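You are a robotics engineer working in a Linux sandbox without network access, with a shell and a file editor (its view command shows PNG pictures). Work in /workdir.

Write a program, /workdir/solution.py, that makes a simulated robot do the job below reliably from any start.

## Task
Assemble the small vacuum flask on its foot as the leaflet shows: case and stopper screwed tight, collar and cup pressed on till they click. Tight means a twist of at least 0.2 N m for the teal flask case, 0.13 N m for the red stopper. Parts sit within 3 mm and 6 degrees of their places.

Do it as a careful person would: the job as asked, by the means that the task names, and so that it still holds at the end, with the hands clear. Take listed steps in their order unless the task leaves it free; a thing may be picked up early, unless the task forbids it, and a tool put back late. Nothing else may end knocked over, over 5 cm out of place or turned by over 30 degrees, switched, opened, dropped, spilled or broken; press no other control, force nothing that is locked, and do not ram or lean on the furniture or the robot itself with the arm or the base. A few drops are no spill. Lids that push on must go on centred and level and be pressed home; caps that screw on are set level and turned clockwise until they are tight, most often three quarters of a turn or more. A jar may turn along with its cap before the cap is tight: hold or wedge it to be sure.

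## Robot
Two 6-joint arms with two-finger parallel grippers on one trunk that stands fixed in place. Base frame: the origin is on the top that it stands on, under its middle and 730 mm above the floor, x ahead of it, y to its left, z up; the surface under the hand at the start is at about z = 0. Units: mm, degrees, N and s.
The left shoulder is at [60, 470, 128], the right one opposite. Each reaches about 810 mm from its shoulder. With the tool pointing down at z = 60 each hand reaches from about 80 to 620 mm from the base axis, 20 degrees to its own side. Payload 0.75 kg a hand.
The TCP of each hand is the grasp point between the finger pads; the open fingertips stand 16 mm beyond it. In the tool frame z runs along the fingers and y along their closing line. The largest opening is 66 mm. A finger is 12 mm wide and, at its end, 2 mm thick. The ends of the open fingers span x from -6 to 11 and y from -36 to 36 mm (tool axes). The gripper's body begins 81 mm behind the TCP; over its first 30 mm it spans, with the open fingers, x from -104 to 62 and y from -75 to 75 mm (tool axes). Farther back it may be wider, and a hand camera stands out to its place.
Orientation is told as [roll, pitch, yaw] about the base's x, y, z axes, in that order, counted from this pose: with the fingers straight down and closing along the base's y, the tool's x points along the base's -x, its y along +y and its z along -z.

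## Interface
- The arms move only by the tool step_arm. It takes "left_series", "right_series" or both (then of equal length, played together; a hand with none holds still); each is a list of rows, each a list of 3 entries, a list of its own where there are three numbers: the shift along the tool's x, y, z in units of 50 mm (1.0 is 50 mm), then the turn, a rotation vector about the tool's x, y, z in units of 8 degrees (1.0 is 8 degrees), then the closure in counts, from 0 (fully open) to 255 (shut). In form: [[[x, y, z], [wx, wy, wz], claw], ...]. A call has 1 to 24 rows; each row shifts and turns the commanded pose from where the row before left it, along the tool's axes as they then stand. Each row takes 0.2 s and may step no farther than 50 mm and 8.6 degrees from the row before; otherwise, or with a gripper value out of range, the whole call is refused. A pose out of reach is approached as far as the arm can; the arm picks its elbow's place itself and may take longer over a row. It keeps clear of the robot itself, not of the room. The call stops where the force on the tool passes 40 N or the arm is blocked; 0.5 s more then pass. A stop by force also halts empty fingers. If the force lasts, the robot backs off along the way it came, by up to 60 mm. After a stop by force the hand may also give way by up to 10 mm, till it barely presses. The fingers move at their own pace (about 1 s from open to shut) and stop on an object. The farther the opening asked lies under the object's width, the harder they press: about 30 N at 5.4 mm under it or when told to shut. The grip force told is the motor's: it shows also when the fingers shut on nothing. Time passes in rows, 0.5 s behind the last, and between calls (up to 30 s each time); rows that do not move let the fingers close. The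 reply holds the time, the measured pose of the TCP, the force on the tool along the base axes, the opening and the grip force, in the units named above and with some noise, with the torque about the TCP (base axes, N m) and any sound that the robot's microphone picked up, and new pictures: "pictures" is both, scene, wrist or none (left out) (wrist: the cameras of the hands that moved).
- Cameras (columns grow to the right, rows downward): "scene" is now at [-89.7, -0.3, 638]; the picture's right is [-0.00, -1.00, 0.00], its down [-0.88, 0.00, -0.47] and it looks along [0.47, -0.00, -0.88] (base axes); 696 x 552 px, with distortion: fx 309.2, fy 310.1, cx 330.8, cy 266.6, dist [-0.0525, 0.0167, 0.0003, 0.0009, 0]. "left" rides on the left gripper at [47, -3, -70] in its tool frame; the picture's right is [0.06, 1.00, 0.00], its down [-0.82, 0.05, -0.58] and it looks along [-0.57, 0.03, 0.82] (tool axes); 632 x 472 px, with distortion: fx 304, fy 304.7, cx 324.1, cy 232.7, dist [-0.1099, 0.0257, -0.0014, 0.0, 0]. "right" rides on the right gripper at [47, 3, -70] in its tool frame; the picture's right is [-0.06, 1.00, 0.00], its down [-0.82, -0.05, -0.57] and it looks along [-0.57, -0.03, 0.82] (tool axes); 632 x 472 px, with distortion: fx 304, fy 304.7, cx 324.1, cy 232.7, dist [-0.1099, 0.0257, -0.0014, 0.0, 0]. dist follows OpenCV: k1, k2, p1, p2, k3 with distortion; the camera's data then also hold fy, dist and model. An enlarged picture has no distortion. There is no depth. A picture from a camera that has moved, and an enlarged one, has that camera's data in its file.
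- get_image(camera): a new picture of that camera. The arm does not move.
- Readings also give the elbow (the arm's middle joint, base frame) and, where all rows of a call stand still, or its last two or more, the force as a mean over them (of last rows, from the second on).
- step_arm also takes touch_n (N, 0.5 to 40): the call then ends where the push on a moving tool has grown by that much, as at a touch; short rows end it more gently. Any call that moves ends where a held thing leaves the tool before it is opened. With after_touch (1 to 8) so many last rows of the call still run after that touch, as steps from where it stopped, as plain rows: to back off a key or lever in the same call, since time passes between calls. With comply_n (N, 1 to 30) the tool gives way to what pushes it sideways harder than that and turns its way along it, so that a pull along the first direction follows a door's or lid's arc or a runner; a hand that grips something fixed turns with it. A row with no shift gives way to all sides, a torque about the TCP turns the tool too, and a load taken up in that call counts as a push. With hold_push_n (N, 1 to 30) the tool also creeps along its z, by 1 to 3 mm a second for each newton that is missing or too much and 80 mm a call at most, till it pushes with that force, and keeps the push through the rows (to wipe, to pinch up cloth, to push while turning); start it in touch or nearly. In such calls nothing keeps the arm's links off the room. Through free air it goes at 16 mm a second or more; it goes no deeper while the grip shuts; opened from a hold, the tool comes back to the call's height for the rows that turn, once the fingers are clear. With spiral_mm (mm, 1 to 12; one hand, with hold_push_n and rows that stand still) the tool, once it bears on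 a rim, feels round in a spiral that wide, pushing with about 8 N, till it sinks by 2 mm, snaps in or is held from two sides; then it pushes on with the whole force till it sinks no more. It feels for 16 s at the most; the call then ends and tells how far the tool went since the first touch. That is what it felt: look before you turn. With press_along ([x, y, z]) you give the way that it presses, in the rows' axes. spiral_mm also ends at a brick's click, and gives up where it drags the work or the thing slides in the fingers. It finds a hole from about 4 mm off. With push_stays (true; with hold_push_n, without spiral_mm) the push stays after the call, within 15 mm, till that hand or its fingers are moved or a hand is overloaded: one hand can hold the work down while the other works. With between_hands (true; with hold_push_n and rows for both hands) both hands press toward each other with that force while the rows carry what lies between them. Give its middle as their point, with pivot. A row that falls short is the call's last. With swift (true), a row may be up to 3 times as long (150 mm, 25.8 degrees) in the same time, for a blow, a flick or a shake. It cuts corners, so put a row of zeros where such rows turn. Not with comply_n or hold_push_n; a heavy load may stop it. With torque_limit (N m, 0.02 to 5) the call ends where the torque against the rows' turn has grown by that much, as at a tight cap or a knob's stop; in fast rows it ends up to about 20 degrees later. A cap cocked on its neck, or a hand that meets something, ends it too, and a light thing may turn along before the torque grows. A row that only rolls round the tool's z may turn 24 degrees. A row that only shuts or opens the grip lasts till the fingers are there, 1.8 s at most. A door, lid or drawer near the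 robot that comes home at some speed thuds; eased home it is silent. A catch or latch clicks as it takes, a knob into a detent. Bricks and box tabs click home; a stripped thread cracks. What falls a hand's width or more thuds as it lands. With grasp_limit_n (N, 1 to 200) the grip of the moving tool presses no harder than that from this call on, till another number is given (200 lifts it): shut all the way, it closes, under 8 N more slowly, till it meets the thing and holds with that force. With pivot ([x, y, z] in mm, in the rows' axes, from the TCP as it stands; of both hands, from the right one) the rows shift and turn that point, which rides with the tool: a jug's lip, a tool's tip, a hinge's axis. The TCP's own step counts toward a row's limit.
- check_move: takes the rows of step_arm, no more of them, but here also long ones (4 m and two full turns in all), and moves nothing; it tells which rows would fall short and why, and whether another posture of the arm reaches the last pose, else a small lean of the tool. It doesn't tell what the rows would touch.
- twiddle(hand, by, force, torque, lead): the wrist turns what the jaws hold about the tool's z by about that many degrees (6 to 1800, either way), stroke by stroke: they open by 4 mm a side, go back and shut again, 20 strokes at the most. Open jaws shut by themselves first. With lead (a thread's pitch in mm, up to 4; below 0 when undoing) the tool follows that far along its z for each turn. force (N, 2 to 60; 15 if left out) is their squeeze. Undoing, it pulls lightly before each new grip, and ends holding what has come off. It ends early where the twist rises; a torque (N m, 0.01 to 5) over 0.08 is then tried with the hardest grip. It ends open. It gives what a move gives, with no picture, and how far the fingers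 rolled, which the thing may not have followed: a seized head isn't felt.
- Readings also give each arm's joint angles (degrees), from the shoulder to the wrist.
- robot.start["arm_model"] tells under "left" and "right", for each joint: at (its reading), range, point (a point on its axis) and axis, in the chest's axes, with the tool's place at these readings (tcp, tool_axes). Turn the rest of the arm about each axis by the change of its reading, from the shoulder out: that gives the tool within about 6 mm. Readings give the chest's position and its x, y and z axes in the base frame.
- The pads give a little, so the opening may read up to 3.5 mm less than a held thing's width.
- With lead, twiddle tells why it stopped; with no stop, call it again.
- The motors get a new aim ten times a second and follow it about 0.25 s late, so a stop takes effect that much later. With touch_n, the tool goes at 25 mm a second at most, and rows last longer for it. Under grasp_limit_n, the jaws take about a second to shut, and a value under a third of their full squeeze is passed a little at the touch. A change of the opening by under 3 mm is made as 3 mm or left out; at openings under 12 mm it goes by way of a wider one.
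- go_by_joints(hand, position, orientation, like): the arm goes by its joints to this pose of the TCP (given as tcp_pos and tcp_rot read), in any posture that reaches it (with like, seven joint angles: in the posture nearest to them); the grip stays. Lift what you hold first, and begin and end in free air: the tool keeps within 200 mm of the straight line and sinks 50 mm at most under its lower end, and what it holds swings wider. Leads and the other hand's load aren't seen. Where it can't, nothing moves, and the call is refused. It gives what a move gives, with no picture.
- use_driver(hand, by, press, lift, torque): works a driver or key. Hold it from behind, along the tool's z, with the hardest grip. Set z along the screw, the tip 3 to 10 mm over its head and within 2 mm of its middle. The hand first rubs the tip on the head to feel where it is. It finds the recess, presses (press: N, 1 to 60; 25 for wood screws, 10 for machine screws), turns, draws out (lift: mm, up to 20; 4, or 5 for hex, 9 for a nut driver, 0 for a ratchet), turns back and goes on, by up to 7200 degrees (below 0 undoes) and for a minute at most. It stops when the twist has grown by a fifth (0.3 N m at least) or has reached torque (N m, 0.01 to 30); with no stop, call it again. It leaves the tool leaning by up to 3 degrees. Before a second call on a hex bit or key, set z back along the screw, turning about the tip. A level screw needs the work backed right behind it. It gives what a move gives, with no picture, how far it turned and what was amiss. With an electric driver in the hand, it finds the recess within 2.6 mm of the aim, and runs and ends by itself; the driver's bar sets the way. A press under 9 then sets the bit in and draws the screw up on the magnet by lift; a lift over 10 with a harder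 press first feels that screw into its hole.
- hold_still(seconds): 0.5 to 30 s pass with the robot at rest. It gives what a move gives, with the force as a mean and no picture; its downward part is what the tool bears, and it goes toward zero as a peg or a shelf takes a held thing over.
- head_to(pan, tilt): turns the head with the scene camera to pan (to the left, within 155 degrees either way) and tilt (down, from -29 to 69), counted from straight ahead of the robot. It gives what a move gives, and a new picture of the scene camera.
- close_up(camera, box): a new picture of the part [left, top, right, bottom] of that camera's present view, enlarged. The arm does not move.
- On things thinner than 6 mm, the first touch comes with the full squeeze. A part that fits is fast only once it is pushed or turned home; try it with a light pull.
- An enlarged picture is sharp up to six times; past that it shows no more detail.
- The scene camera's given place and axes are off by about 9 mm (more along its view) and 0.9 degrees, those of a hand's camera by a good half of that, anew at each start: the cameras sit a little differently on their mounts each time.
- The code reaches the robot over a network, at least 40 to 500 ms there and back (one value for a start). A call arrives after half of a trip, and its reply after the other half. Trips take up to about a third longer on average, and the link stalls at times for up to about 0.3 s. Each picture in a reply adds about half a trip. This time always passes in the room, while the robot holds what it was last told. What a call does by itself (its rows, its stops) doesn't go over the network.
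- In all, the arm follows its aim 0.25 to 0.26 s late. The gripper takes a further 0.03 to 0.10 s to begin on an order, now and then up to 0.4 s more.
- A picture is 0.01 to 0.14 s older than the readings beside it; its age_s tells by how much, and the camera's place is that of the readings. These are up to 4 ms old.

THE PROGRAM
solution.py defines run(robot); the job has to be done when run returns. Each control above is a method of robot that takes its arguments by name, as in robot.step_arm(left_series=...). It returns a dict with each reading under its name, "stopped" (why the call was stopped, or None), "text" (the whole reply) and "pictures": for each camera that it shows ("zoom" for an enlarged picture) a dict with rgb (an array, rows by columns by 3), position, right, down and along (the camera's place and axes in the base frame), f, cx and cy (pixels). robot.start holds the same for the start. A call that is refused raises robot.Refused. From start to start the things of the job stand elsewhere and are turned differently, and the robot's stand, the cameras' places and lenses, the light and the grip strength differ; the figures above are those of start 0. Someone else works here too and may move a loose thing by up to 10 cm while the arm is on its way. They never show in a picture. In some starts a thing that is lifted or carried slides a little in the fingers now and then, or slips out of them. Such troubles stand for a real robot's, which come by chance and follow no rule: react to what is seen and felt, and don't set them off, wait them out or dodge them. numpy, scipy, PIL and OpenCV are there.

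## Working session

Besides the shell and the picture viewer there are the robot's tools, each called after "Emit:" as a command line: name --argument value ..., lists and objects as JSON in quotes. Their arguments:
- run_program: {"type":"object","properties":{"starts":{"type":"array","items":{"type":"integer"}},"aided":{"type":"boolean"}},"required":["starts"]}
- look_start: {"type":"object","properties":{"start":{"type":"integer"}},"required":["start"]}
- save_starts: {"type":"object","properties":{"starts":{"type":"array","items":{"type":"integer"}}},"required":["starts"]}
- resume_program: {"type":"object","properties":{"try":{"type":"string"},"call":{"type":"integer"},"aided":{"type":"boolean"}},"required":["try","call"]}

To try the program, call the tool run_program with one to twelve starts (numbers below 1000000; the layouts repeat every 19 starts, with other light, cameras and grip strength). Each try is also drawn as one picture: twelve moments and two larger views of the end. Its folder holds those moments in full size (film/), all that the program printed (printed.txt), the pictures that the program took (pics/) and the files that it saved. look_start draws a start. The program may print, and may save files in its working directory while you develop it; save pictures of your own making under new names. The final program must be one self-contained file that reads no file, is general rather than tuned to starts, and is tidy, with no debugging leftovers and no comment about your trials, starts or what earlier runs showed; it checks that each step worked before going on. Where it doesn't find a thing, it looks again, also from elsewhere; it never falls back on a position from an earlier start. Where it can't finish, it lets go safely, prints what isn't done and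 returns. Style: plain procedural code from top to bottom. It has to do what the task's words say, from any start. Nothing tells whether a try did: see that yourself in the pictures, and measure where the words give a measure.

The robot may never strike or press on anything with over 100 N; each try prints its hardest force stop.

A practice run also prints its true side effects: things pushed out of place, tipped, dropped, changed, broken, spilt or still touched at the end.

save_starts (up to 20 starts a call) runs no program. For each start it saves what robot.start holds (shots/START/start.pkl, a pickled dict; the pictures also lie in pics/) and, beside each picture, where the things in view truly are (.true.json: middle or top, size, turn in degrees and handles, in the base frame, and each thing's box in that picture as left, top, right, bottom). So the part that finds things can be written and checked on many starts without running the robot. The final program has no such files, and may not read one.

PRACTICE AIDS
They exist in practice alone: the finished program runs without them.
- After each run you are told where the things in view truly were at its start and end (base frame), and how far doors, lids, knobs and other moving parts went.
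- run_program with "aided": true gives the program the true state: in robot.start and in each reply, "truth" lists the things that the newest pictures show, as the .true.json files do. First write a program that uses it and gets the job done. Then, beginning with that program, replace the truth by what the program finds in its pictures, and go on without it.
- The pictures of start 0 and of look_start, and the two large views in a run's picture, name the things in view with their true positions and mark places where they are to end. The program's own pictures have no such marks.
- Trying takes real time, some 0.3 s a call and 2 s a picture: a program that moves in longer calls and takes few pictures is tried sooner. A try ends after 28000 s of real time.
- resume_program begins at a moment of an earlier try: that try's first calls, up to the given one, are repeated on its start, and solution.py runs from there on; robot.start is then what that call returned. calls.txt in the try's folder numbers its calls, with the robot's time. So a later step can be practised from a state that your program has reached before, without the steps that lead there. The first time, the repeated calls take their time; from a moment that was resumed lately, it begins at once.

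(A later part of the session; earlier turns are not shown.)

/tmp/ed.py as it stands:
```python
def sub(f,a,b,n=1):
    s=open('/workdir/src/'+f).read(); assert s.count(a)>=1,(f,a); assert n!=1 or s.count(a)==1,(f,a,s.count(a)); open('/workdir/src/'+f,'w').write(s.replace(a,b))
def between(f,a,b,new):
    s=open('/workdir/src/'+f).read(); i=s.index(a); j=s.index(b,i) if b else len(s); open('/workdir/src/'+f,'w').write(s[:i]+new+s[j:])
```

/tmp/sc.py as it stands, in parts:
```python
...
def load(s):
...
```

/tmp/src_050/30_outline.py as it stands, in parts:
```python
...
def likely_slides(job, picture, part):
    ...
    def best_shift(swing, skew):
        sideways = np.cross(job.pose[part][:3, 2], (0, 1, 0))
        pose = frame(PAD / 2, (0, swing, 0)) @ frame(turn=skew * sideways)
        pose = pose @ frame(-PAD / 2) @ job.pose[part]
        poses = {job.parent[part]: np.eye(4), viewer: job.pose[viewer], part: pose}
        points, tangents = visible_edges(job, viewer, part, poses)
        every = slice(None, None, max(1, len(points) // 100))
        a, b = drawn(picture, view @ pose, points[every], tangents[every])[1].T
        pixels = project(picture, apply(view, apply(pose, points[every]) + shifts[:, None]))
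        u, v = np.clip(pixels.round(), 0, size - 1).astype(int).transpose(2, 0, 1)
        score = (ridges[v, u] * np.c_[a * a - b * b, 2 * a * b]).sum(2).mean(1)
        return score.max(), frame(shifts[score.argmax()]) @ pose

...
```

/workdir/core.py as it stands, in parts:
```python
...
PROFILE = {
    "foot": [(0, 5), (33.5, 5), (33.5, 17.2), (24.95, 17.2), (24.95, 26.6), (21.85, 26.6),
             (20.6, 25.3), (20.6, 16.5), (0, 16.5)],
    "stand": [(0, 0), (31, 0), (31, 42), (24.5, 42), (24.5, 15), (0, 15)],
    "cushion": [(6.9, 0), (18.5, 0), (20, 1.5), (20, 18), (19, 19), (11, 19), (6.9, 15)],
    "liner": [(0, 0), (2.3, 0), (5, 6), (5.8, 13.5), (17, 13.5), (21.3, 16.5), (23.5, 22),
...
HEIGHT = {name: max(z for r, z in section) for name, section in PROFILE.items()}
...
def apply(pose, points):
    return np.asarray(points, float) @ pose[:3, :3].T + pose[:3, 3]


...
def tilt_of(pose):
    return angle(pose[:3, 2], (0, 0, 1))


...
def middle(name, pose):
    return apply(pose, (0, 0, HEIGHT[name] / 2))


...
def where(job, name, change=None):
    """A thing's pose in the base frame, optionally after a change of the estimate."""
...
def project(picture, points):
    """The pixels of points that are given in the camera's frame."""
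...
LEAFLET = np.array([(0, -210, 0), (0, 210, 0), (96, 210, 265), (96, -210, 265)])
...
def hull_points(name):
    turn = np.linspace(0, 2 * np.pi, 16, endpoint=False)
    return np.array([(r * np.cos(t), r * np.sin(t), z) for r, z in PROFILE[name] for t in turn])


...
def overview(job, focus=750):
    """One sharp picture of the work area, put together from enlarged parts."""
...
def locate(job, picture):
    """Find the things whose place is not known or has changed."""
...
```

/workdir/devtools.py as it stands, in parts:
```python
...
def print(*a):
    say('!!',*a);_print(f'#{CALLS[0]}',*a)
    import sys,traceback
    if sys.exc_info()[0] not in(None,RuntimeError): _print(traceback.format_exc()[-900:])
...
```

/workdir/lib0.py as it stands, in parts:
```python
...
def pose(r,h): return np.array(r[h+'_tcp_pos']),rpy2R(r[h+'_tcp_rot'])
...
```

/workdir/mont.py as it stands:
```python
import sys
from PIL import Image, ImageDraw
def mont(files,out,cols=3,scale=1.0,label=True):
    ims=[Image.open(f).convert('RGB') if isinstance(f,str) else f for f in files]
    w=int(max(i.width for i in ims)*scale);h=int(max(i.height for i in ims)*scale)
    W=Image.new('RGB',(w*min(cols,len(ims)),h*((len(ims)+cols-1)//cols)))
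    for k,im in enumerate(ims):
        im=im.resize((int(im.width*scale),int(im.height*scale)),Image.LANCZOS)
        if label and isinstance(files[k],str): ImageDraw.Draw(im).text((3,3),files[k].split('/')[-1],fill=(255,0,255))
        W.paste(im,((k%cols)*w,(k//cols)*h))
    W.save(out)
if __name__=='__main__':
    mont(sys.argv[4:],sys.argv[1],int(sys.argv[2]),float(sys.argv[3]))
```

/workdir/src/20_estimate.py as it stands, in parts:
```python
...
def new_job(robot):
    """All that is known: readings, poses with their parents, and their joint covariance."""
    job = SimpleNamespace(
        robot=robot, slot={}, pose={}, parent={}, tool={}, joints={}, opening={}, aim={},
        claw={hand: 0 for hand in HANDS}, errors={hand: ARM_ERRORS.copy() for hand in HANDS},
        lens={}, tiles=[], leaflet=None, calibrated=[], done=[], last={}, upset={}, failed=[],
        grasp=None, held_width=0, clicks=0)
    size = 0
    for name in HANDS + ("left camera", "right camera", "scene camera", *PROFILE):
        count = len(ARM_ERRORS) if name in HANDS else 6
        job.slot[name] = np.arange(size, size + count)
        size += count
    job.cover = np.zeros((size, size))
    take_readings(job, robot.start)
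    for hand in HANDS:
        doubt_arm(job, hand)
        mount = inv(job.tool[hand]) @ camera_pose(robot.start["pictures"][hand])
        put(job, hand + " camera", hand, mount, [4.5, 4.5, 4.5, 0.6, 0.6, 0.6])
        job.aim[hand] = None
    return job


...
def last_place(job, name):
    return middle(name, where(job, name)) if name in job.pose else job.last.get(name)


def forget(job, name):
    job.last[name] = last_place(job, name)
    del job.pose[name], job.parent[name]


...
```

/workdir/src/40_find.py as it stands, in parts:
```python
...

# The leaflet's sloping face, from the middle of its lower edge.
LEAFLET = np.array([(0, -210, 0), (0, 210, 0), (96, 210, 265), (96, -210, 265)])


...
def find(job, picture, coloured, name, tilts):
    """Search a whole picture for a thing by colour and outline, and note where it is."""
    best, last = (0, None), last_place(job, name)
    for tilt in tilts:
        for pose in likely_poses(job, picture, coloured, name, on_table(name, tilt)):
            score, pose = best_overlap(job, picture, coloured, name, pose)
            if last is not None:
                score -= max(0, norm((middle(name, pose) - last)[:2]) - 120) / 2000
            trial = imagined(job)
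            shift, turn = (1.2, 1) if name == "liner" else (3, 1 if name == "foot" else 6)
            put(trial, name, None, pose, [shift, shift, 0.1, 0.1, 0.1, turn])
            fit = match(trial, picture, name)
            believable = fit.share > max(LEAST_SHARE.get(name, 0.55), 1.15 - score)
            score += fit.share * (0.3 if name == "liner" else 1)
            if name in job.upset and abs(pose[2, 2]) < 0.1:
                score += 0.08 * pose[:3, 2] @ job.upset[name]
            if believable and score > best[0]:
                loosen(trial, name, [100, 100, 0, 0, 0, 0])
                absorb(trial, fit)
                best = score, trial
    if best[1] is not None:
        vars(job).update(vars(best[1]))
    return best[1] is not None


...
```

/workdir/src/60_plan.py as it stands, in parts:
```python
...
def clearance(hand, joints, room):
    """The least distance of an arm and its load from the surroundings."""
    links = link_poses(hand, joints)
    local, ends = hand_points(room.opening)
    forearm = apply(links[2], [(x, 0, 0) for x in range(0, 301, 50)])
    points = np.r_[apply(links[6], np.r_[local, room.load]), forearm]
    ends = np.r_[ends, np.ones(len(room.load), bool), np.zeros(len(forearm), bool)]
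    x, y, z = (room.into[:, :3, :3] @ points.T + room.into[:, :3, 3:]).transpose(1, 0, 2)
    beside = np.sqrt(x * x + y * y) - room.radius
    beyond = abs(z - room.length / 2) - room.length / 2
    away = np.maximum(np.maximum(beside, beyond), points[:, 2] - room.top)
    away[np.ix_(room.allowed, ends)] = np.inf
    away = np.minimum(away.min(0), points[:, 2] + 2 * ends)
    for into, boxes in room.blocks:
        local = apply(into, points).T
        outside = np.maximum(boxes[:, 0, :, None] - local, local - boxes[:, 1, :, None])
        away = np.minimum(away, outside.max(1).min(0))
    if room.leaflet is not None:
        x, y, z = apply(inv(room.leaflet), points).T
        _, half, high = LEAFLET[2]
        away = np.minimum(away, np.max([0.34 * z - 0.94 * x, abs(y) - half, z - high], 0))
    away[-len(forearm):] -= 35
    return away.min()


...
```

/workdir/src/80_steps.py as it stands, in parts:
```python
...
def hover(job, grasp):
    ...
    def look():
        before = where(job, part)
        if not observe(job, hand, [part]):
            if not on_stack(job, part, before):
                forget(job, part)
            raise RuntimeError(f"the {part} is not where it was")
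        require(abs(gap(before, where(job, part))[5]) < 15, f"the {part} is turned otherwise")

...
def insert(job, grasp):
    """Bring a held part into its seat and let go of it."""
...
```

```bash
cd /workdir && python3 - <<'E'
exec(open('/tmp/ed.py').read())
sub('30_outline.py',"score = (ridges[v, u] * np.c_[a * a - b * b, 2 * a * b]).sum(2).mean(1)","score = (ridges[v, u] * np.c_[a * a - b * b, 2 * a * b]).sum((1, 2)) / max(1, len(a))")
E
./build.sh devtools.py && echo ok; diff -r /tmp/src_050 src | head -300
```

```text
ok
diff -r /tmp/src_050/10_geometry.py src/10_geometry.py
49a50,55
> # The middle line of the case's handle. It is set down pointing to the left, less the little
> # that the three turns of the thread fall short. When the case lies, the handle props it.
> HANDLE = np.array([(r * np.cos(np.radians(87)), r * np.sin(np.radians(87)), z) for r, z in
>                    ((30, 52), (44, 52.5), (48.7, 60), (48.7, 121.5), (44, 129), (30, 129.6))])
> PROPPED = -148
> 
diff -r /tmp/src_050/20_estimate.py src/20_estimate.py
72a73,80
> def spin(job, name, turn):
>     """Believe that a thing is turned so much farther about its axis."""
>     slot, back = job.slot[name], np.kron(np.eye(2), frame(turn=(0, 0, -turn))[:3, :3])
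>     job.pose[name] = spun(job.pose[name], turn)
>     job.cover[slot] = back @ job.cover[slot]
>     job.cover[:, slot] = job.cover[:, slot] @ back.T
> 
> 
diff -r /tmp/src_050/30_outline.py src/30_outline.py
286c286
<         score = (ridges[v, u] * np.c_[a * a - b * b, 2 * a * b]).sum(2).mean(1)
---
>         score = (ridges[v, u] * np.c_[a * a - b * b, 2 * a * b]).sum((1, 2)) / max(1, len(a))
diff -r /tmp/src_050/40_find.py src/40_find.py
95a96,97
>     if name == "case":
>         pose = spun(pose, PROPPED)
187a190,205
> def find_handle(job, picture, span=180):
>     """Turn the case about its axis till its handle covers what is teal beside its body."""
>     pose, teal = match(job, picture, "case").pose, of_colour(tints(job, picture), "case")
>     eye = (inv(pose) @ where(job, picture["viewer"]))[:3, 3]
>     line, _ = straight_edges(zip(HANDLE, HANDLE[1:]), 2)
>     tube = (line[:, None] + 3.4 * np.r_[np.eye(3), -np.eye(3)]).reshape(-1, 3)
>     best = 5, 0
>     for turn in np.arange(-span, span, 0.5):
>         points = apply(frame(turn=(0, 0, turn)), tube)
>         beside = ~behind_round([(0, 0), (32, 0), (32, 150), (24, 177), (0, 177)],
>                                2 * points - eye, eye)
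>         score = (sample(job, picture, teal, apply(pose, points)) - 0.72) @ beside
>         best = max(best, (score - min(1.5 * abs(turn), 15), turn))
>     spin(job, "case", best[1])
> 
> 
204a223,224
>             if name == "case" and name in job.pose:
>                 find_handle(job, picture)
diff -r /tmp/src_050/60_plan.py src/60_plan.py
157a158
> TURNS = np.arange(0, 360, 10)
212c213,218
< def best_turn(job, hand, pose, grip, room, back, up):
---
> def free_turns(part):
>     """The turns about its axis that make no odds to a part; the case has its handle."""
>     return TURNS[:1] if part == "case" else TURNS
> 
> 
> def best_turn(job, hand, pose, turns, grip, room, back, up):
215c221
<     for turn in range(0, 360, 10):
---
>     for turn in turns:
232c238
<     for grasp, hand in product(grasps, hands):
---
>     for grasp, hand, turns in product(grasps, hands, TURNS.reshape(-1, len(free_turns(part)))):
234c240
<         cost, turn = best_turn(job, hand, pose, grasp.tool, rooms[hand], grasp.back, up)
---
>         cost, turn = best_turn(job, hand, pose, turns, grasp.tool, rooms[hand], grasp.back, up)
251c257,258
<             cost, _ = best_turn(job, grasp.hand, goal, grasp.tool, rooms[grasp.hand], 45, up)
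---
>             cost, _ = best_turn(job, grasp.hand, goal, grasp.turn + free_turns(part), grasp.tool,
>                                 rooms[grasp.hand], 45, up)
299c306
<     for spot, turn in product(spots, range(0, 360, 45) if tilt else [0]):
---
>     for spot, turn in product(spots, range(0, 360, 45) if tilt or part == "case" else [0]):
317c324
<     pose, usual = where(job, part), RESTS[part][0]
---
>     pose, usual = where(job, part), RESTS[part][:2 if part == "case" else 1]
320c327
<     for tilt in (usual, *(tilt for tilt in ON_EDGE if tilt < tilt_of(pose) - 30), tilt_of(pose)):
---
>     for tilt in (*usual, *(tilt for tilt in ON_EDGE if tilt < tilt_of(pose) - 30), tilt_of(pose)):
327c334
<             if grasp and (tilt != usual or way_to_seat(trial, part)):
---
>             if grasp and (tilt not in usual or way_to_seat(trial, part)):
diff -r /tmp/src_050/70_look.py src/70_look.py
37c37
<     """Make sure which way up a fallen part lies, in a much enlarged picture."""
---
>     """A much enlarged picture of a part, from the head."""
41,42c41
<     picture = enlarged(job, "scene", np.r_[centre - 80, centre + 80])
<     search(job, prepared(picture, "scene camera"), [part])
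---
>     return prepared(enlarged(job, "scene", np.r_[centre - 80, centre + 80]), "scene camera")
56c55
<             look_closer(job, part)
---
>             search(job, look_closer(job, part), [part])
95a95,96
>             if found and name == "case":
>                 find_handle(job, picture)
diff -r /tmp/src_050/80_steps.py src/80_steps.py
7a8
>         before = where(job, part)
9c10
<             if not on_stack(job, part, where(job, part)):
---
>             if not on_stack(job, part, before):
11a13
>         require(abs(gap(before, where(job, part))[5]) < 15, f"the {part} is turned otherwise")
35,36c37,38
<     held = inv(where(job, hand)) @ spun(where(job, part), grasp.turn)
<     held[1, 3] -= apply(held, grasp.tool[:3, 3])[1]
---
>     held = inv(where(job, hand)) @ where(job, part)
>     held[1, 3] -= (inv(where(job, hand)) @ tool_for(job, grasp))[1, 3]
68,69c70,71
<     return best_turn(job, grasp.hand, goal, inv(job.pose[grasp.part]), room, 45,
<                      rise(job, grasp.part, goal))[1]
---
>     return best_turn(job, grasp.hand, goal, free_turns(grasp.part), inv(job.pose[grasp.part]),
>                      room, 45, rise(job, grasp.part, goal))[1]
99c101,102
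<     tilts = (90, 80, 100, 70, 110) if part in LONG else (0, *ON_EDGE, 180, 30)
---
>     tilts = {"liner": (90, 80, 100, 70, 110),
>              "case": (90, 0, 80, 100, 70, 110)}.get(part, (0, *ON_EDGE, 180, 30))
150c153,155
<             slide_to(job, hand, tool(25), 8)
---
>             slide_to(job, hand, tool(35), 8)
>             find_handle(job, look_closer(job, part), 12)
>             slide_to(job, hand, tool(25), 4)
```

Emit:
run_program --starts '[53]'

```text
start 53: the program ran to its end; ended at 583 s after 294 calls; force stops 0; side effects: none; picture: runs/053_start53/film.png
truly, at the start (base frame, mm): black liner cushion middle [342.0, 315.0, 10.0], turned 42.0 degrees; silvered glass liner middle [159.0, -27.0, 24.0], turned -139.0 degrees; orange shoulder ring middle [475.0, 181.0, 7.0], turned 105.0 degrees; white mouth seal middle [435.0, 32.0, 6.0], turned 125.0 degrees; teal flask case middle [413.0, -186.0, 24.0], turned 28.0 degrees; cream pouring collar middle [297.0, -305.0, 11.0], turned -61.0 degrees; red stopper middle [195.0, -139.0, 15.0], turned -94.0 degrees; cream cup middle [292.0, -164.0, 29.0], turned 118.0 degrees; flask foot middle [300.0, 30.0, 16.0], turned -90.0 degrees; flask leaflet middle [620.0, 46.0, 133.0], turned -90.0 degrees
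truly, at the end (base frame, mm): black liner cushion middle [300.0, 29.0, 27.0], turned 14.0 degrees; silvered glass liner middle [299.0, 28.0, 99.0], turned -81.0 degrees; orange shoulder ring middle [299.0, 28.0, 152.0], turned 85.0 degrees; white mouth seal middle [435.0, 32.0, 6.0], turned 125.0 degrees; teal flask case middle [413.0, -186.0, 24.0], turned 28.0 degrees; cream pouring collar middle [297.0, -305.0, 11.0], turned -61.0 degrees; red stopper middle [195.0, -139.0, 15.0], turned -94.0 degrees; cream cup middle [292.0, -164.0, 29.0], turned 118.0 degrees; burnt flower die middle [270.0, 640.0, 16.0], turned -90.0 degrees; silver foil guide middle [310.0, 820.0, 40.0], turned -90.0 degrees; new flower die middle [310.0, 820.0, 32.0], turned -90.0 degrees; black die frame middle [310.0, 820.0, 29.0], turned -90.0 degrees
#181 Trouble: the seal is not where it was.
#189 Trouble: the seal is not where it was.
#197 Trouble: the seal is not where it was.
#205 Trouble: the seal is not where it was.
#213 Trouble: the seal is not where it was.
#221 Trouble: the seal is not where it was.
#229 Trouble: the seal is not where it was.
#237 Trouble: the seal is not where it was.
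#245 Trouble: the seal is not where it was.
#253 Trouble: the seal is not where it was.
#261 Trouble: the seal is not where it was.
#269 Trouble: the seal is not where it was.
#277 Trouble: the seal is not where it was.
#285 Trouble: the seal is not where it was.
#293 Trouble: the seal is not where it was.
#294 Not done: seal, case, collar, stopper, cup.
```

```bash
cd /workdir/runs/053_start53 && grep -n "seal" dev.txt | head -40; ls | grep seal | head
```

```text
242:> mount seal
243:> way_to_seat seal
245:> way_to_table seal
246:> way_to_seat seal
247:< way_to_seat part=seal tilt=20 width=9 shut=0 opening=27 back=42.5 cost=1.4 hand=right turn=160 cpu 1.9
248:< way_to_table ['part=seal tilt=-35 width=38 shut=33 opening=54 back=56.0 cost=5.0 hand=right turn=160', '[ 200. -240.    0.] axis [0. 0. 1.]'] cpu 5.2
252:    051@181 right seal share 0.25 n 285 surprise 2.8 step [-0.13  7.32 -0.18 -0.22  0.08  0.15] sd [1.11 2.67 2.81] 
253:!! Trouble: the seal is not where it was.
257:> mount seal
258:> way_to_seat seal
260:> way_to_table seal
261:> way_to_seat seal
262:< way_to_seat part=seal tilt=20 width=9 shut=0 opening=27 back=42.5 cost=1.4 hand=right turn=160 cpu 1.8
263:< way_to_table ['part=seal tilt=-35 width=38 shut=33 opening=54 back=56.0 cost=5.3 hand=right turn=160', '[ 200. -240.    0.] axis [0. 0. 1.]'] cpu 4.6
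267:    052@189 right seal share 0.19 n 286 surprise 2.6 step [-0.99  5.75 -3.99 -0.14  0.14 -0.09] sd [1.11 2.7  2.77] 
268:!! Trouble: the seal is not where it was.
272:> mount seal
273:> way_to_seat seal
275:> way_to_table seal
276:> way_to_seat seal
277:< way_to_seat part=seal tilt=20 width=9 shut=0 opening=27 back=42.5 cost=1.4 hand=right turn=160 cpu 2.0
278:< way_to_table ['part=seal tilt=-35 width=38 shut=33 opening=54 back=56.0 cost=5.2 hand=right turn=170', '[ 200. -240.    0.] axis [0. 0. 1.]'] cpu 4.6
282:    053@197 right seal share 0.18 n 287 surprise 2.6 step [-1.03 -6.26 -1.87  0.16  0.09 -0.18] sd [1.08 2.83 2.82] 
283:!! Trouble: the seal is not where it was.
287:> mount seal
288:> way_to_seat seal
290:> way_to_table seal
291:> way_to_seat seal
292:< way_to_seat part=seal tilt=20 width=9 shut=0 opening=27 back=42.5 cost=1.4 hand=right turn=160 cpu 1.8
293:< way_to_table ['part=seal tilt=-35 width=38 shut=33 opening=54 back=56.0 cost=7.8 hand=right turn=160', '[ 200. -240.    0.] axis [0. 0. 1.]'] cpu 4.5
297:    054@205 right seal share 0.21 n 286 surprise 2.9 step [-0.78  7.04 -3.58  0.02  0.13 -0.04] sd [1.11 2.63 2.77] 
298:!! Trouble: the seal is not where it was.
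302:> mount seal
303:> way_to_seat seal
305:> way_to_table seal
306:> way_to_seat seal
307:< way_to_seat part=seal tilt=20 width=9 shut=0 opening=27 back=42.5 cost=1.4 hand=right turn=160 cpu 1.9
308:< way_to_table ['part=seal tilt=-40 width=38 shut=33 opening=54 back=56.0 cost=9.8 hand=right turn=160', '[ 200. -240.    0.] axis [0. 0. 1.]'] cpu 4.7
312:    055@213 right seal share 0.23 n 291 surprise 3.4 step [-0.58  8.9  -0.48 -0.22  0.15  0.16] sd [1.05 2.62 2.78] 
313:!! Trouble: the seal is not where it was.
m051_seal.jpg
m051_seal.pkl
m052_seal.jpg
m052_seal.pkl
m053_seal.jpg
m053_seal.pkl
m054_seal.jpg
m054_seal.pkl
m055_seal.jpg
m055_seal.pkl
```

View /workdir/runs/053_start53/m051_seal.jpg

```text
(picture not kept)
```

```bash
cd /workdir/runs/053_start53 && ls pics | head -30; cat /tmp/rp.py; cat /tmp/t6.py; ls state*
```

```text
000_left.json
000_left.png
000_right.json
000_right.png
000_scene.json
000_scene.png
001_scene.json
001_scene.png
007_zoom.json
007_zoom.png
008_zoom.json
008_zoom.png
009_zoom.json
009_zoom.png
010_zoom.json
010_zoom.png
013_left.json
013_left.png
015_left.json
015_left.png
020_left.json
020_left.png
024_left.json
024_left.png
028_left.json
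028_left.png
032_left.json
032_left.png
036_right.json
036_right.png
import sys,glob,pickle; sys.path.insert(0,'/workdir')
import core
from core import *
from mont import mont
from PIL import Image
np.set_printoptions(precision=2,suppress=True,linewidth=200)
exec(open('/workdir/devtools.py').read().split('_match=match')[0])
def loadm(f):
    name,pic,state,pose,truth=pickle.load(open(f,'rb'))
    job=SimpleNamespace(**state,robot=None,reply={'truth':truth})
    return name,prepared(pic,pic['viewer']),job,pose
def crop(job,pic,name,fit,tag='',size=440):
    im=overlay(job,pic,name,fit,'');c=project(pic,apply(inv(where(job,pic['viewer']))@fit.pose,(0,0,HEIGHT.get(name,0)/2)))*2
    if not pic['viewer'].startswith('scene'): c=np.array(im.shape[1::-1])-c
    im=Image.fromarray(im).crop(tuple(np.r_[c-size/2,c+size/2].astype(int)))
    from PIL import ImageDraw;ImageDraw.Draw(im).text((3,3),tag,fill=(255,255,0));return im
import sys; sys.path.insert(0,'/tmp')
from sc import *
import time,core
_m=core.match;rec=[];_b=core.best_overlap;last=[0]
def b2(*a):
    r=_b(*a);last[0]=r[0];return r
def m2(job,pic,n):
    f=_m(job,pic,n);rec.append((n,f.share,middle(n,f.pose),f.pose[:3,2],last[0]));return f
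core.match=m2;core.best_overlap=b2
for s in range(19,38):
    job,pics,T=load(s);pic=prepared(mosaic(pics[1:],750),'scene camera');t=time.time();rec.clear()
    search(job,pic,list(COLOUR));T['stand']=frame((62,129,0))@T['foot']
    d={n:middle(n,where(job,n))-middle(n,T[n]) for n in job.pose if n in T};m=np.median(list(d.values()),0)
    bad={n:(np.round(d[n]-m),round(angle(where(job,n)[:3,2],T[n][:3,2]))) for n in d if norm(d[n]-m)>8 or angle(where(job,n)[:3,2],T[n][:3,2])>3}
    wrong={};right={}
    for n,sh,c,a,o in rec:
        D=wrong if norm(c-middle(n,T[n])-m)>15 or angle(a,T[n][:3,2])>10 else right
        D[n]=max(D.get(n,(0,0)),(round(float(o),2),round(float(sh),2)))
    print(s,[n for n in T if n not in d],bad,m[:2].round(),round(time.time()-t,1),'minov',min((v,k) for k,v in right.items()),{k:(right.get(k),v) for k,v in wrong.items() if k in LONG or v[1]>.5})
state009.pkl
state084.pkl
state129.pkl
state178.pkl
state186.pkl
state194.pkl
state202.pkl
state210.pkl
state218.pkl
state226.pkl
state234.pkl
state242.pkl
state250.pkl
state258.pkl
state266.pkl
state274.pkl
state282.pkl
state290.pkl
```

```bash
cd /workdir && cat /tmp/sc.py; cat > /tmp/u1.py <<'E'
import sys; sys.path.insert(0,'/tmp')
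from rp import *
import json,core
def tile(d,n):
    j=json.load(open(f'{d}/pics/{n:03d}_zoom.json'));j['rgb']=np.array(Image.open(f'{d}/pics/{n:03d}_zoom.png').convert('RGB'));return j
def over(d,first):
    it=iter(range(first,first+4));core.enlarged=lambda *a:tile(d,next(it))
    return core.overview(SimpleNamespace(tiles=range(4)))
def state(d,n): return SimpleNamespace(**pickle.load(open(f'{d}/state{n:03d}.pkl','rb')),robot=None,reply={})
if __name__=='__main__':
    d='/workdir/runs/053_start53'
    pic=over(d,7);job=state(d,9)
    for n in job.pose: print(n,middle(n,where(job,n)) if n in HEIGHT else '',tilt_of(where(job,n)))
    print(job.leaflet)
    im=pic['rgb'].copy()
    V=inv(where(job,'scene camera'))
    if job.leaflet is not None: cv2.polylines(im,[project(pic,apply(V@job.leaflet,LEAFLET)).astype(np.int32)],True,(255,0,0),1)
    for n in PROFILE:
        if n in job.pose:
            for u in project(pic,apply(V@where(job,n),hull_points(n))): cv2.circle(im,tuple(u.astype(int)),1,(0,255,0),-1)
    Image.fromarray(im).save('/tmp/u1.png');print(im.shape)
E
python3 /tmp/u1.py
```

```text
import sys,glob,pickle; sys.path.insert(0,'/workdir')
from core import *
from mont import mont
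from PIL import Image
np.set_printoptions(precision=2,suppress=True,linewidth=170)
TRUE={'cushion':'black liner cushion','liner':'silvered glass liner','ring':'orange shoulder ring','seal':'white mouth seal','case':'teal flask case','collar':'cream pouring collar','stopper':'red stopper','cup':'cream cup','foot':'flask foot'}
def true_pose(n,t):
    c=np.array(t['centre'],float)
    if t['tilt']==0: return frame((c[0],c[1],0))
    R=frame(turn=(0,0,t['yaw']))@frame(turn=(90,0,0));c[2]=RADIUS[n]
    if n=='case': c+=10*R[:3,0]
    return frame(c)@R@frame((0,0,-HEIGHT[n]/2))
def mosaic(pics,f=800):
    c=[(np.array([[0,0],p['rgb'].shape[1::-1]])-[p['cx'],p['cy']])/p['f'] for p in pics]
    lo=np.min(c,(0,1));hi=np.max(c,(0,1));size=((hi-lo)*f).astype(int);rgb=np.zeros((size[1],size[0],3),np.uint8)
    for p in pics:
        k=f/p['f'];M=np.array([[k,0,-lo[0]*f-k*p['cx']],[0,k,-lo[1]*f-k*p['cy']]])
        cv2.warpAffine(p['rgb'],M,size,rgb,borderMode=cv2.BORDER_TRANSPARENT)
    return dict(rgb=rgb,f=f,cx=-lo[0]*f,cy=-lo[1]*f)
def load(s):
    d=glob.glob(f'/workdir/runs/01[01]_start{s}')[0];pics,tr=pickle.load(open(d+'/scene.pkl','rb'))
    T={n:true_pose(n,t) for n in TRUE for t in tr if t['name']==TRUE[n]}
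    st=pickle.load(open(f'/workdir/shots/{s-19}/start.pkl','rb'))
    import json
    for t in json.load(open(f'/workdir/shots/{s-19}/pics/000_scene.true.json'))['things']:
        if t['name']=='flask foot': T['foot']=frame((t['centre'][0],t['centre'][1],0))
    job=new_job(SimpleNamespace(start=st))
    for h in HANDS: job.joints[h]=joints_for(h,frame((250,SHOULDER[h][1],280))@DOWN)
    put(job,'scene camera',None,camera_pose(pics[0]),[7,7,10,1,1,1])
    return job,pics,T
if __name__=='__main__':
    C={};out=[]
    for s in range(19,38):
        job,pics,T=load(s);pic=prepared(mosaic(pics[1:]),'scene camera')
        if 'foot' not in T: print('nofoot',s);continue
        for n in T: put(job,n,None,T[n],[.3,.3,.3,.2,.2,.2])
        put(job,'stand',None,frame((70,130,0))@T['foot'],[10,10,.1,.1,.1,.1])
        r={}
        for n in('foot','ring','cup','stopper','seal','cushion','collar','case','liner','stand'):
            f=match(job,pic,n);r[n]=round(float(f.share),2)
            if f.share>.5 and f.surprise<6: absorb(job,f)
        print(s,list(r.values()),(where(job,'stand')-T['foot'])[:2,3],round(pic['grain'],2))
        L=np.log(cv2.GaussianBlur(pic['rgb'],(0,0),1).astype(np.float32)+6);F=np.dstack([L[...,0]-L[...,1],L[...,2]-L[...,1],L[...,1]])
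        tab=np.median(F[pic['rgb'].sum(2)>0],0);C.setdefault('table',[]).append([tab]*3)
        for n in job.pose:
            if n not in PROFILE: continue
            sec=np.array(PROFILE[n],float);r0={'foot':10,'stand':27.5,'cushion':15,'ring':20,'seal':15,'collar':19,'stopper':10,'cup':18,'case':20,'liner':12}[n]
            a=np.random.rand(300)*6.3;z=np.random.rand(300)*120+20 if HEIGHT[n]>100 else HEIGHT[n]-1-np.random.rand(300)*{'cup':50,'stand':30}.get(n,2)
            px=project(pic,apply(inv(where(job,'scene camera'))@where(job,n),np.c_[r0*np.cos(a),r0*np.sin(a),z+0*a])).round().astype(int)
            px=np.clip(px,0,np.array(F.shape[1::-1])-1)
            C.setdefault(n,[]).append(np.percentile(F[px[:,1],px[:,0]]-tab,[10,50,90],axis=0))
        out.append(Image.fromarray(pic['rgb']))
    for n,v in C.items(): v=np.array(v);print(n,'p10',v[:,0].min(0),'med',v[:,1].min(0),v[:,1].mean(0),v[:,1].max(0),'p90',v[:,2].max(0))
    mont([out[i] for i in(2,5,8,9,12,14)],'/tmp/a.png',3,.5)
left camera  145.59169078859188
right camera  144.81160487851864
scene camera  153.41868526041014
case [ 424.28 -173.84   29.1 ] 89.99990395489871
foot [301.04  36.6   13.3 ] 0.0058746021155505375
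stand [363.14 166.55  21.  ] 0.008599196517640701
cup [ 293.8  -158.21   29.  ] 0.010776183214545276
liner [160.23 -20.86  23.5 ] 89.995691537931
collar [ 298.9  -299.15   10.5 ] 0.0011203335421915146
seal [436.63  39.4    5.5 ] 0.004298083008975753
cushion [343.15 323.53   9.5 ] 0.0017333682551117263
ring [477.   189.88   6.5 ] 0.005614113892719342
stopper [ 197.31 -134.53   14.5 ] 0.001505178240249167
[[  1.     0.03   0.   531.  ]
 [ -0.03   1.     0.    60.  ]
 [  0.     0.     1.     0.  ]
 [  0.     0.     0.     1.  ]]
(862, 1404, 3)
```

View /tmp/u1.png

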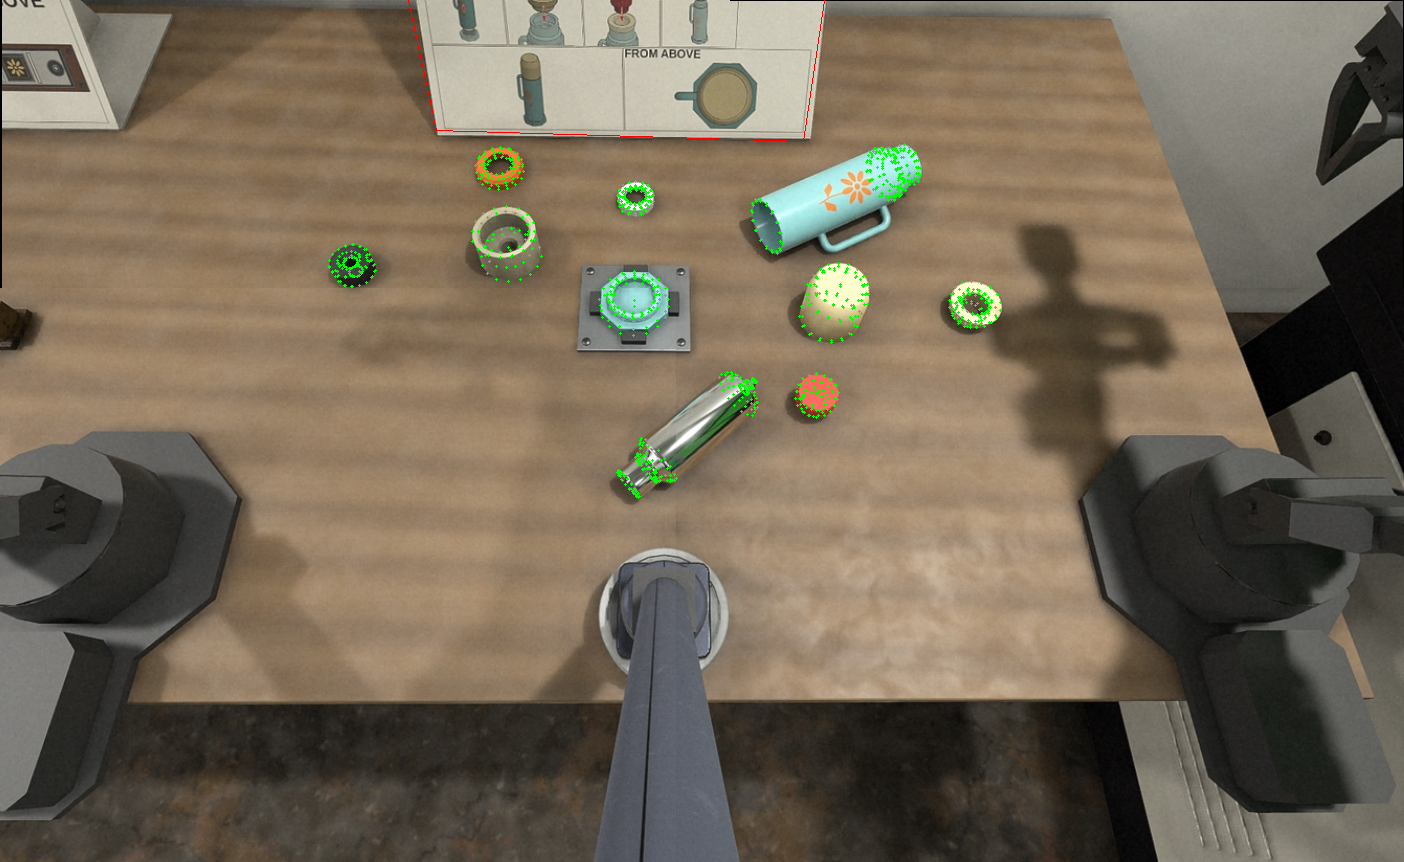

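```bash
cd /workdir && ls runs/053_start53/pics | grep zoom.png | head -20 | tr '\n' ' '; cat > /tmp/u2.py <<'E'
import sys; sys.path.insert(0,'/tmp')
from u1 import *
d='/workdir/runs/053_start53'
_m=core.match;_b=core.best_overlap;last=[0]
def b2(*a):
    r=_b(*a);last[0]=r[0];return r
def m2(job,pic,n):
    f=_m(job,pic,n)
    if n=='seal': print(n,round(f.share,2),f.count,middle(n,f.pose),f.pose[:3,2],round(last[0],2))
    return f
core.match=m2;core.best_overlap=b2
for st,first in((84,82),(129,127),(178,176)):
    job=state(d,st);print(st,middle('seal',where(job,'seal')),where(job,'scene camera')[:3,3])
job=state(d,129);old=state(d,84);job.pose['seal']=old.pose['seal']
pic=over(d,127);core.locate(job,pic)
im=pic['rgb'].copy();V=inv(where(job,'scene camera'))
cv2.polylines(im,[project(pic,apply(V@job.leaflet,LEAFLET)).astype(np.int32)],True,(255,0,0),1)
for u in project(pic,apply(V@where(job,'seal'),hull_points('seal'))): cv2.circle(im,tuple(u.astype(int)),1,(0,255,0),-1)
Image.fromarray(im[:400,400:1000]).resize((1200,800)).save('/tmp/u1.png')
E
python3 /tmp/u2.py
```

```text
007_zoom.png 008_zoom.png 009_zoom.png 010_zoom.png 102_zoom.png 103_zoom.png 104_zoom.png 105_zoom.png 152_zoom.png 153_zoom.png 154_zoom.png 155_zoom.png 206_zoom.png 207_zoom.png 208_zoom.png 209_zoom.png 215_zoom.png 216_zoom.png 217_zoom.png 218_zoom.png 84 [432.3   33.67   5.5 ] [-95.9   -3.26 645.83]
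129 [432.51  33.43   5.5 ] [-96.23  -0.93 645.11]
178 [ 533.66 -156.     19.  ] [-96.51   1.53 644.17]Traceback (most recent call last):
  File "/tmp/u2.py", line 15, in <module>
    pic=over(d,127);core.locate(job,pic)
  File "/tmp/u1.py", line 8, in over
    return core.overview(SimpleNamespace(tiles=range(4)))
           ~~~~~~~~~~~~~^^^^^^^^^^^^^^^^^^^^^^^^^^^^^^^^^
  File "/workdir/core.py", line 1531, in overview
    tiles = [enlarged(job, "scene", box) for box in job.tiles]
             ~~~~~~~~^^^^^^^^^^^^^^^^^^^
  File "/tmp/u1.py", line 7, in <lambda>
    it=iter(range(first,first+4));core.enlarged=lambda *a:tile(d,next(it))
                                                          ~~~~^^^^^^^^^^^^
  File "/tmp/u1.py", line 5, in tile
    j=json.load(open(f'{d}/pics/{n:03d}_zoom.json'));j['rgb']=np.array(Image.open(f'{d}/pics/{n:03d}_zoom.png').convert('RGB'));return j
                ~~~~^^^^^^^^^^^^^^^^^^^^^^^^^^^^^^^
FileNotFoundError: [Errno 2] No such file or directory: '/workdir/runs/053_start53/pics/127_zoom.json'
```

```bash
cd /workdir && sed -i "s/job=state(d,129);old=state(d,84)/job=state(d,178);old=state(d,129)/; s/over(d,127)/over(d,206)/" /tmp/u2.py && python3 /tmp/u2.py
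```

```text
84 [432.3   33.67   5.5 ] [-95.9   -3.26 645.83]
129 [432.51  33.43   5.5 ] [-96.23  -0.93 645.11]
178 [ 533.66 -156.     19.  ] [-96.51   1.53 644.17]
seal 0.0 0 [432.51  33.43   5.5 ] [-0. -0.  1.] 0
seal 0.05 287 [-70.83 483.97   4.87] [-0.  0.  1.] 0.56
seal 0.09 311 [ -49.59 -543.23    4.11] [-0. -0.  1.] 0.43
seal 0.12 311 [ -51.18 -542.48    4.  ] [-0. -0.  1.] 0.42
seal 0.08 292 [ -45.12 -200.42    5.83] [ 0. -0.  1.] 0.35
seal 0.17 308 [ -33.54 -530.71    5.83] [-0. -0.  1.] 0.42
seal 0.05 287 [-70.83 483.97   4.87] [-0.  0.  1.] 0.56
seal 0.09 311 [ -49.59 -543.23    4.11] [-0. -0.  1.] 0.43
seal 0.12 311 [ -51.18 -542.48    4.  ] [-0. -0.  1.] 0.42
seal 0.08 292 [ -45.12 -200.42    5.83] [ 0. -0.  1.] 0.35
seal 0.17 308 [ -33.54 -530.71    5.83] [-0. -0.  1.] 0.42
seal 0.04 252 [-69.39 490.59   5.53] [-0.  0. -1.] 0.56
seal 0.09 295 [ -48.42 -543.41    4.93] [ 0.  0. -1.] 0.38
seal 0.12 286 [ -49.65 -563.33    5.98] [-0. -0. -1.] 0.39
seal 0.08 318 [ -45.08 -199.64    5.71] [-0.  0. -1.] 0.33
seal 0.24 290 [ 542.44 -146.07    5.41] [-0.  0. -1.] 0.47
seal 0.65 244 [ 533.61 -156.01   19.02] [-0.16 -0.99  0.  ] 0.72
seal 0.44 229 [ 531.42 -166.74   18.25] [ 0.18  0.98 -0.  ] 0.72
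seal 0.63 243 [ 559.03 -161.28   18.38] [-0.16 -0.99  0.  ] 0.57
seal 0.46 245 [ -59.47 -376.33   17.48] [1.   0.01 0.  ] 0.53
seal 0.15 244 [ -32.61 -175.03   19.22] [0.99 0.11 0.  ] 0.44
```

View /tmp/u1.png

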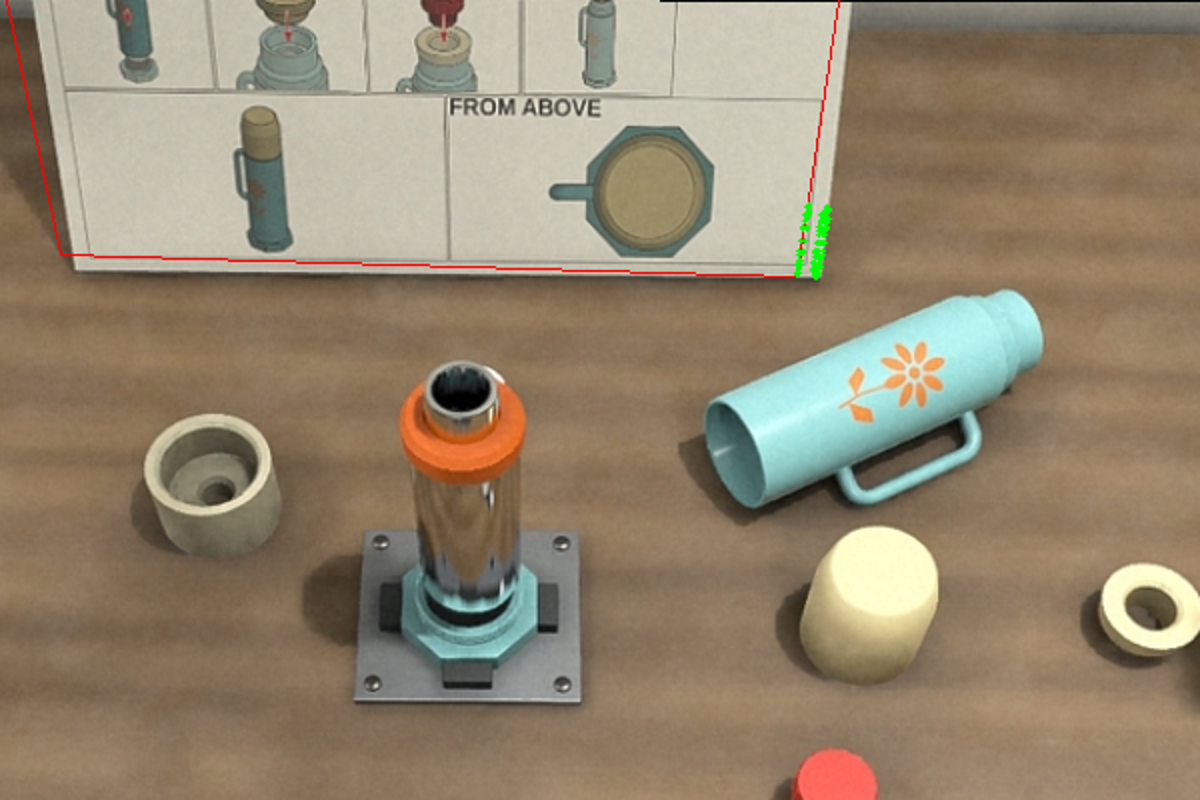

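```bash
cd /workdir && python3 - <<'E'
exec(open('/tmp/ed.py').read())
sub('40_find.py','''# The leaflet's sloping face, from the middle of its lower edge.
LEAFLET = np.array([(0, -210, 0), (0, 210, 0), (96, 210, 265), (96, -210, 265)])
''','''# The corners of the leaflet on its prop, with a margin, from the middle of its lower edge.
LEAFLET = np.array([(x, y, z) for y in (225, -225) for x, z in ((-12, 0), (200, 0), (96, 265))])
''')
sub('40_find.py','''    """Search a whole picture for a thing by colour and outline, and note where it is."""
    best, last = (0, None), last_place(job, name)
''','''    """Search a whole picture for a thing by colour and outline, and note where it is.

    A place counts for less where it was looked for in vain, or far from where it last was;
    the more so while it may only be hidden there.
    """
    best, last = (0, None), last_place(job, name)
''')
sub('40_find.py','''            if last is not None:
                score -= max(0, norm((middle(name, pose) - last)[:2]) - 120) / 2000
''','''            place = middle(name, pose)
            score -= 0.05 * sum(norm(place - other) < 25 for other in job.vacant) ** 2
            if last is not None:
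                score -= max(0, norm((place - last)[:2]) - 120) / (200 if name in job.pose else 2000)
''')
sub('20_estimate.py','''        grasp=None, held_width=0, clicks=0)''','''        vacant=[], grasp=None, held_width=0, clicks=0)''')
sub('80_steps.py','''                forget(job, part)
            raise''','''                job.vacant.append(middle(part, before))
                forget(job, part)
            raise''')
E
awk 'length>100' src/*.py; cat /tmp/ed.py
```

```text
                score -= max(0, norm((place - last)[:2]) - 120) / (200 if name in job.pose else 2000)
def sub(f,a,b,n=1):
    s=open('/workdir/src/'+f).read(); assert s.count(a)>=1,(f,a); assert n!=1 or s.count(a)==1,(f,a,s.count(a)); open('/workdir/src/'+f,'w').write(s.replace(a,b))
def between(f,a,b,new):
    s=open('/workdir/src/'+f).read(); i=s.index(a); j=s.index(b,i) if b else len(s); open('/workdir/src/'+f,'w').write(s[:i]+new+s[j:])
```

```bash
cd /workdir && python3 - <<'E'
exec(open('/tmp/ed.py').read())
sub('40_find.py','''                score -= max(0, norm((place - last)[:2]) - 120) / (200 if name in job.pose else 2000)
''','''                too_far = max(0, norm((place - last)[:2]) - 120)
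                score -= too_far / (200 if name in job.pose else 2000)
''')
sub('60_plan.py','''        _, half, high = LEAFLET[2]
''','''        _, half, high = LEAFLET.max(0)
''')
sub('40_find.py','''LEAFLET = np.array([(x, y, z) for y in (225, -225) for x, z in ((-12, 0), (200, 0), (96, 265))])''','''LEAFLET = np.array([(x, y, z) for y in (-225, 225) for x, z in ((-12, 0), (200, 0), (96, 265))])''')
E
./build.sh devtools.py; sed -i "s/^job=state(d,178);/job=state(d,178);job.vacant=[];/" /tmp/u2.py; python3 /tmp/u2.py | tail -12; nproc; time python3 /tmp/t6.py
```

```text
seal 0.08 292 [ -45.12 -200.42    5.83] [ 0. -0.  1.] 0.35
seal 0.17 308 [ -33.54 -530.71    5.83] [-0. -0.  1.] 0.42
seal 0.04 252 [-69.39 490.59   5.53] [-0.  0. -1.] 0.56
seal 0.09 295 [ -48.42 -543.41    4.93] [ 0.  0. -1.] 0.38
seal 0.12 286 [ -49.65 -563.33    5.98] [-0. -0. -1.] 0.39
seal 0.08 318 [ -45.08 -199.64    5.71] [-0.  0. -1.] 0.33
seal 0.14 317 [  34.66 -222.55    5.69] [ 0. -0. -1.] 0.33
seal 0.46 245 [ -59.47 -376.33   17.48] [1.   0.01 0.  ] 0.53
seal 0.15 244 [ -32.61 -175.03   19.22] [0.99 0.11 0.  ] 0.44
seal 0.14 229 [ -31.62 -180.63   19.01] [-0.99 -0.12 -0.  ] 0.49
seal 0.04 245 [-66.58 481.82  19.12] [ 0.75  0.66 -0.  ] 0.61
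seal 0.05 266 [-66.97 478.44  18.89] [-0.66  0.75 -0.  ] 0.64
2
19 [] {} [3. 4.] 5.4 minov ((0.78, 0.93), 'case') {'case': ((0.78, 0.93), (0.73, 0.69)), 'liner': ((0.92, 0.74), (0.82, 0.48))}
20 [] {} [-3. -5.] 4.8 minov ((0.81, 0.75), 'liner') {'case': ((0.88, 0.93), (0.85, 0.69)), 'liner': ((0.81, 0.75), (0.74, 0.47))}
21 [] {} [-6. -6.] 5.0 minov ((0.79, 0.91), 'cup') {'case': ((0.89, 0.78), (0.85, 0.37)), 'liner': ((0.9, 0.53), (0.79, 0.49))}
22 [] {} [-12.   4.] 4.9 minov ((0.84, 0.89), 'cup') {'case': ((0.91, 0.72), (0.87, 0.5)), 'liner': ((0.88, 0.76), (0.8, 0.46))}
23 ['liner'] {} [1. 1.] 8.4 minov ((0.76, 0.9), 'case') {'case': ((0.76, 0.9), (0.71, 0.67)), 'liner': (None, (0.66, 0.14))}
24 [] {} [ 1. -5.] 5.3 minov ((0.73, 0.76), 'collar') {'case': ((0.9, 0.72), (0.84, 0.46)), 'liner': ((0.93, 0.84), (0.84, 0.66))}
25 [] {} [-1.  6.] 5.7 minov ((0.83, 0.69), 'collar') {'case': ((0.88, 0.8), (0.84, 0.61)), 'liner': ((0.89, 0.66), (0.81, 0.56))}
26 [] {} [-3. -4.] 5.6 minov ((0.86, 0.65), 'liner') {'case': ((0.88, 0.75), (0.82, 0.41)), 'liner': ((0.86, 0.65), (0.79, 0.43))}
27 [] {} [-10.  -5.] 6.1 minov ((0.8, 0.81), 'seal') {'case': ((0.95, 0.92), (0.91, 0.5)), 'liner': ((0.86, 0.82), (0.82, 0.53))}
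28 [] {} [-2.  7.] 5.3 minov ((0.76, 0.74), 'collar') {'case': ((0.77, 0.74), (0.8, 0.74)), 'liner': ((0.88, 0.79), (0.81, 0.47))}
29 [] {} [-14.   6.] 5.4 minov ((0.7, 0.74), 'seal') {'case': ((0.74, 0.92), (0.69, 0.42)), 'liner': ((0.87, 0.81), (0.8, 0.52))}
30 [] {} [-3.  9.] 5.2 minov ((0.76, 0.77), 'case') {'case': ((0.76, 0.77), (0.81, 0.77)), 'liner': ((0.89, 0.69), (0.8, 0.55))}
31 [] {} [-9.  2.] 5.6 minov ((0.67, 0.85), 'cup') {'case': ((0.79, 0.91), (0.75, 0.5)), 'liner': ((0.87, 0.66), (0.81, 0.38))}
32 [] {} [-3.  7.] 6.1 minov ((0.76, 0.75), 'case') {'case': ((0.76, 0.75), (0.82, 0.76)), 'liner': ((0.92, 0.66), (0.81, 0.63))}
33 [] {} [ 8. -4.] 5.9 minov ((0.68, 0.84), 'cup') {'case': ((0.81, 0.76), (0.81, 0.77)), 'liner': ((0.89, 0.77), (0.78, 0.62))}
34 [] {} [ 9. -3.] 5.5 minov ((0.81, 0.82), 'case') {'case': ((0.81, 0.82), (0.77, 0.46)), 'liner': ((0.86, 0.62), (0.76, 0.53))}
35 [] {} [-6.  7.] 5.9 minov ((0.86, 0.77), 'collar') {'case': ((0.9, 0.88), (0.86, 0.43)), 'liner': ((0.95, 0.65), (0.84, 0.46))}
36 [] {} [-0.  5.] 4.9 minov ((0.8, 0.94), 'case') {'case': ((0.8, 0.94), (0.75, 0.7)), 'liner': ((0.92, 0.77), (0.83, 0.45))}
37 [] {} [ 1. 11.] 4.8 minov ((0.79, 0.85), 'cup') {'case': ((0.83, 0.72), (0.86, 0.72)), 'liner': ((0.92, 0.67), (0.84, 0.48))}
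real	1m49.649s
user	1m46.086s
sys	0m1.313s
```

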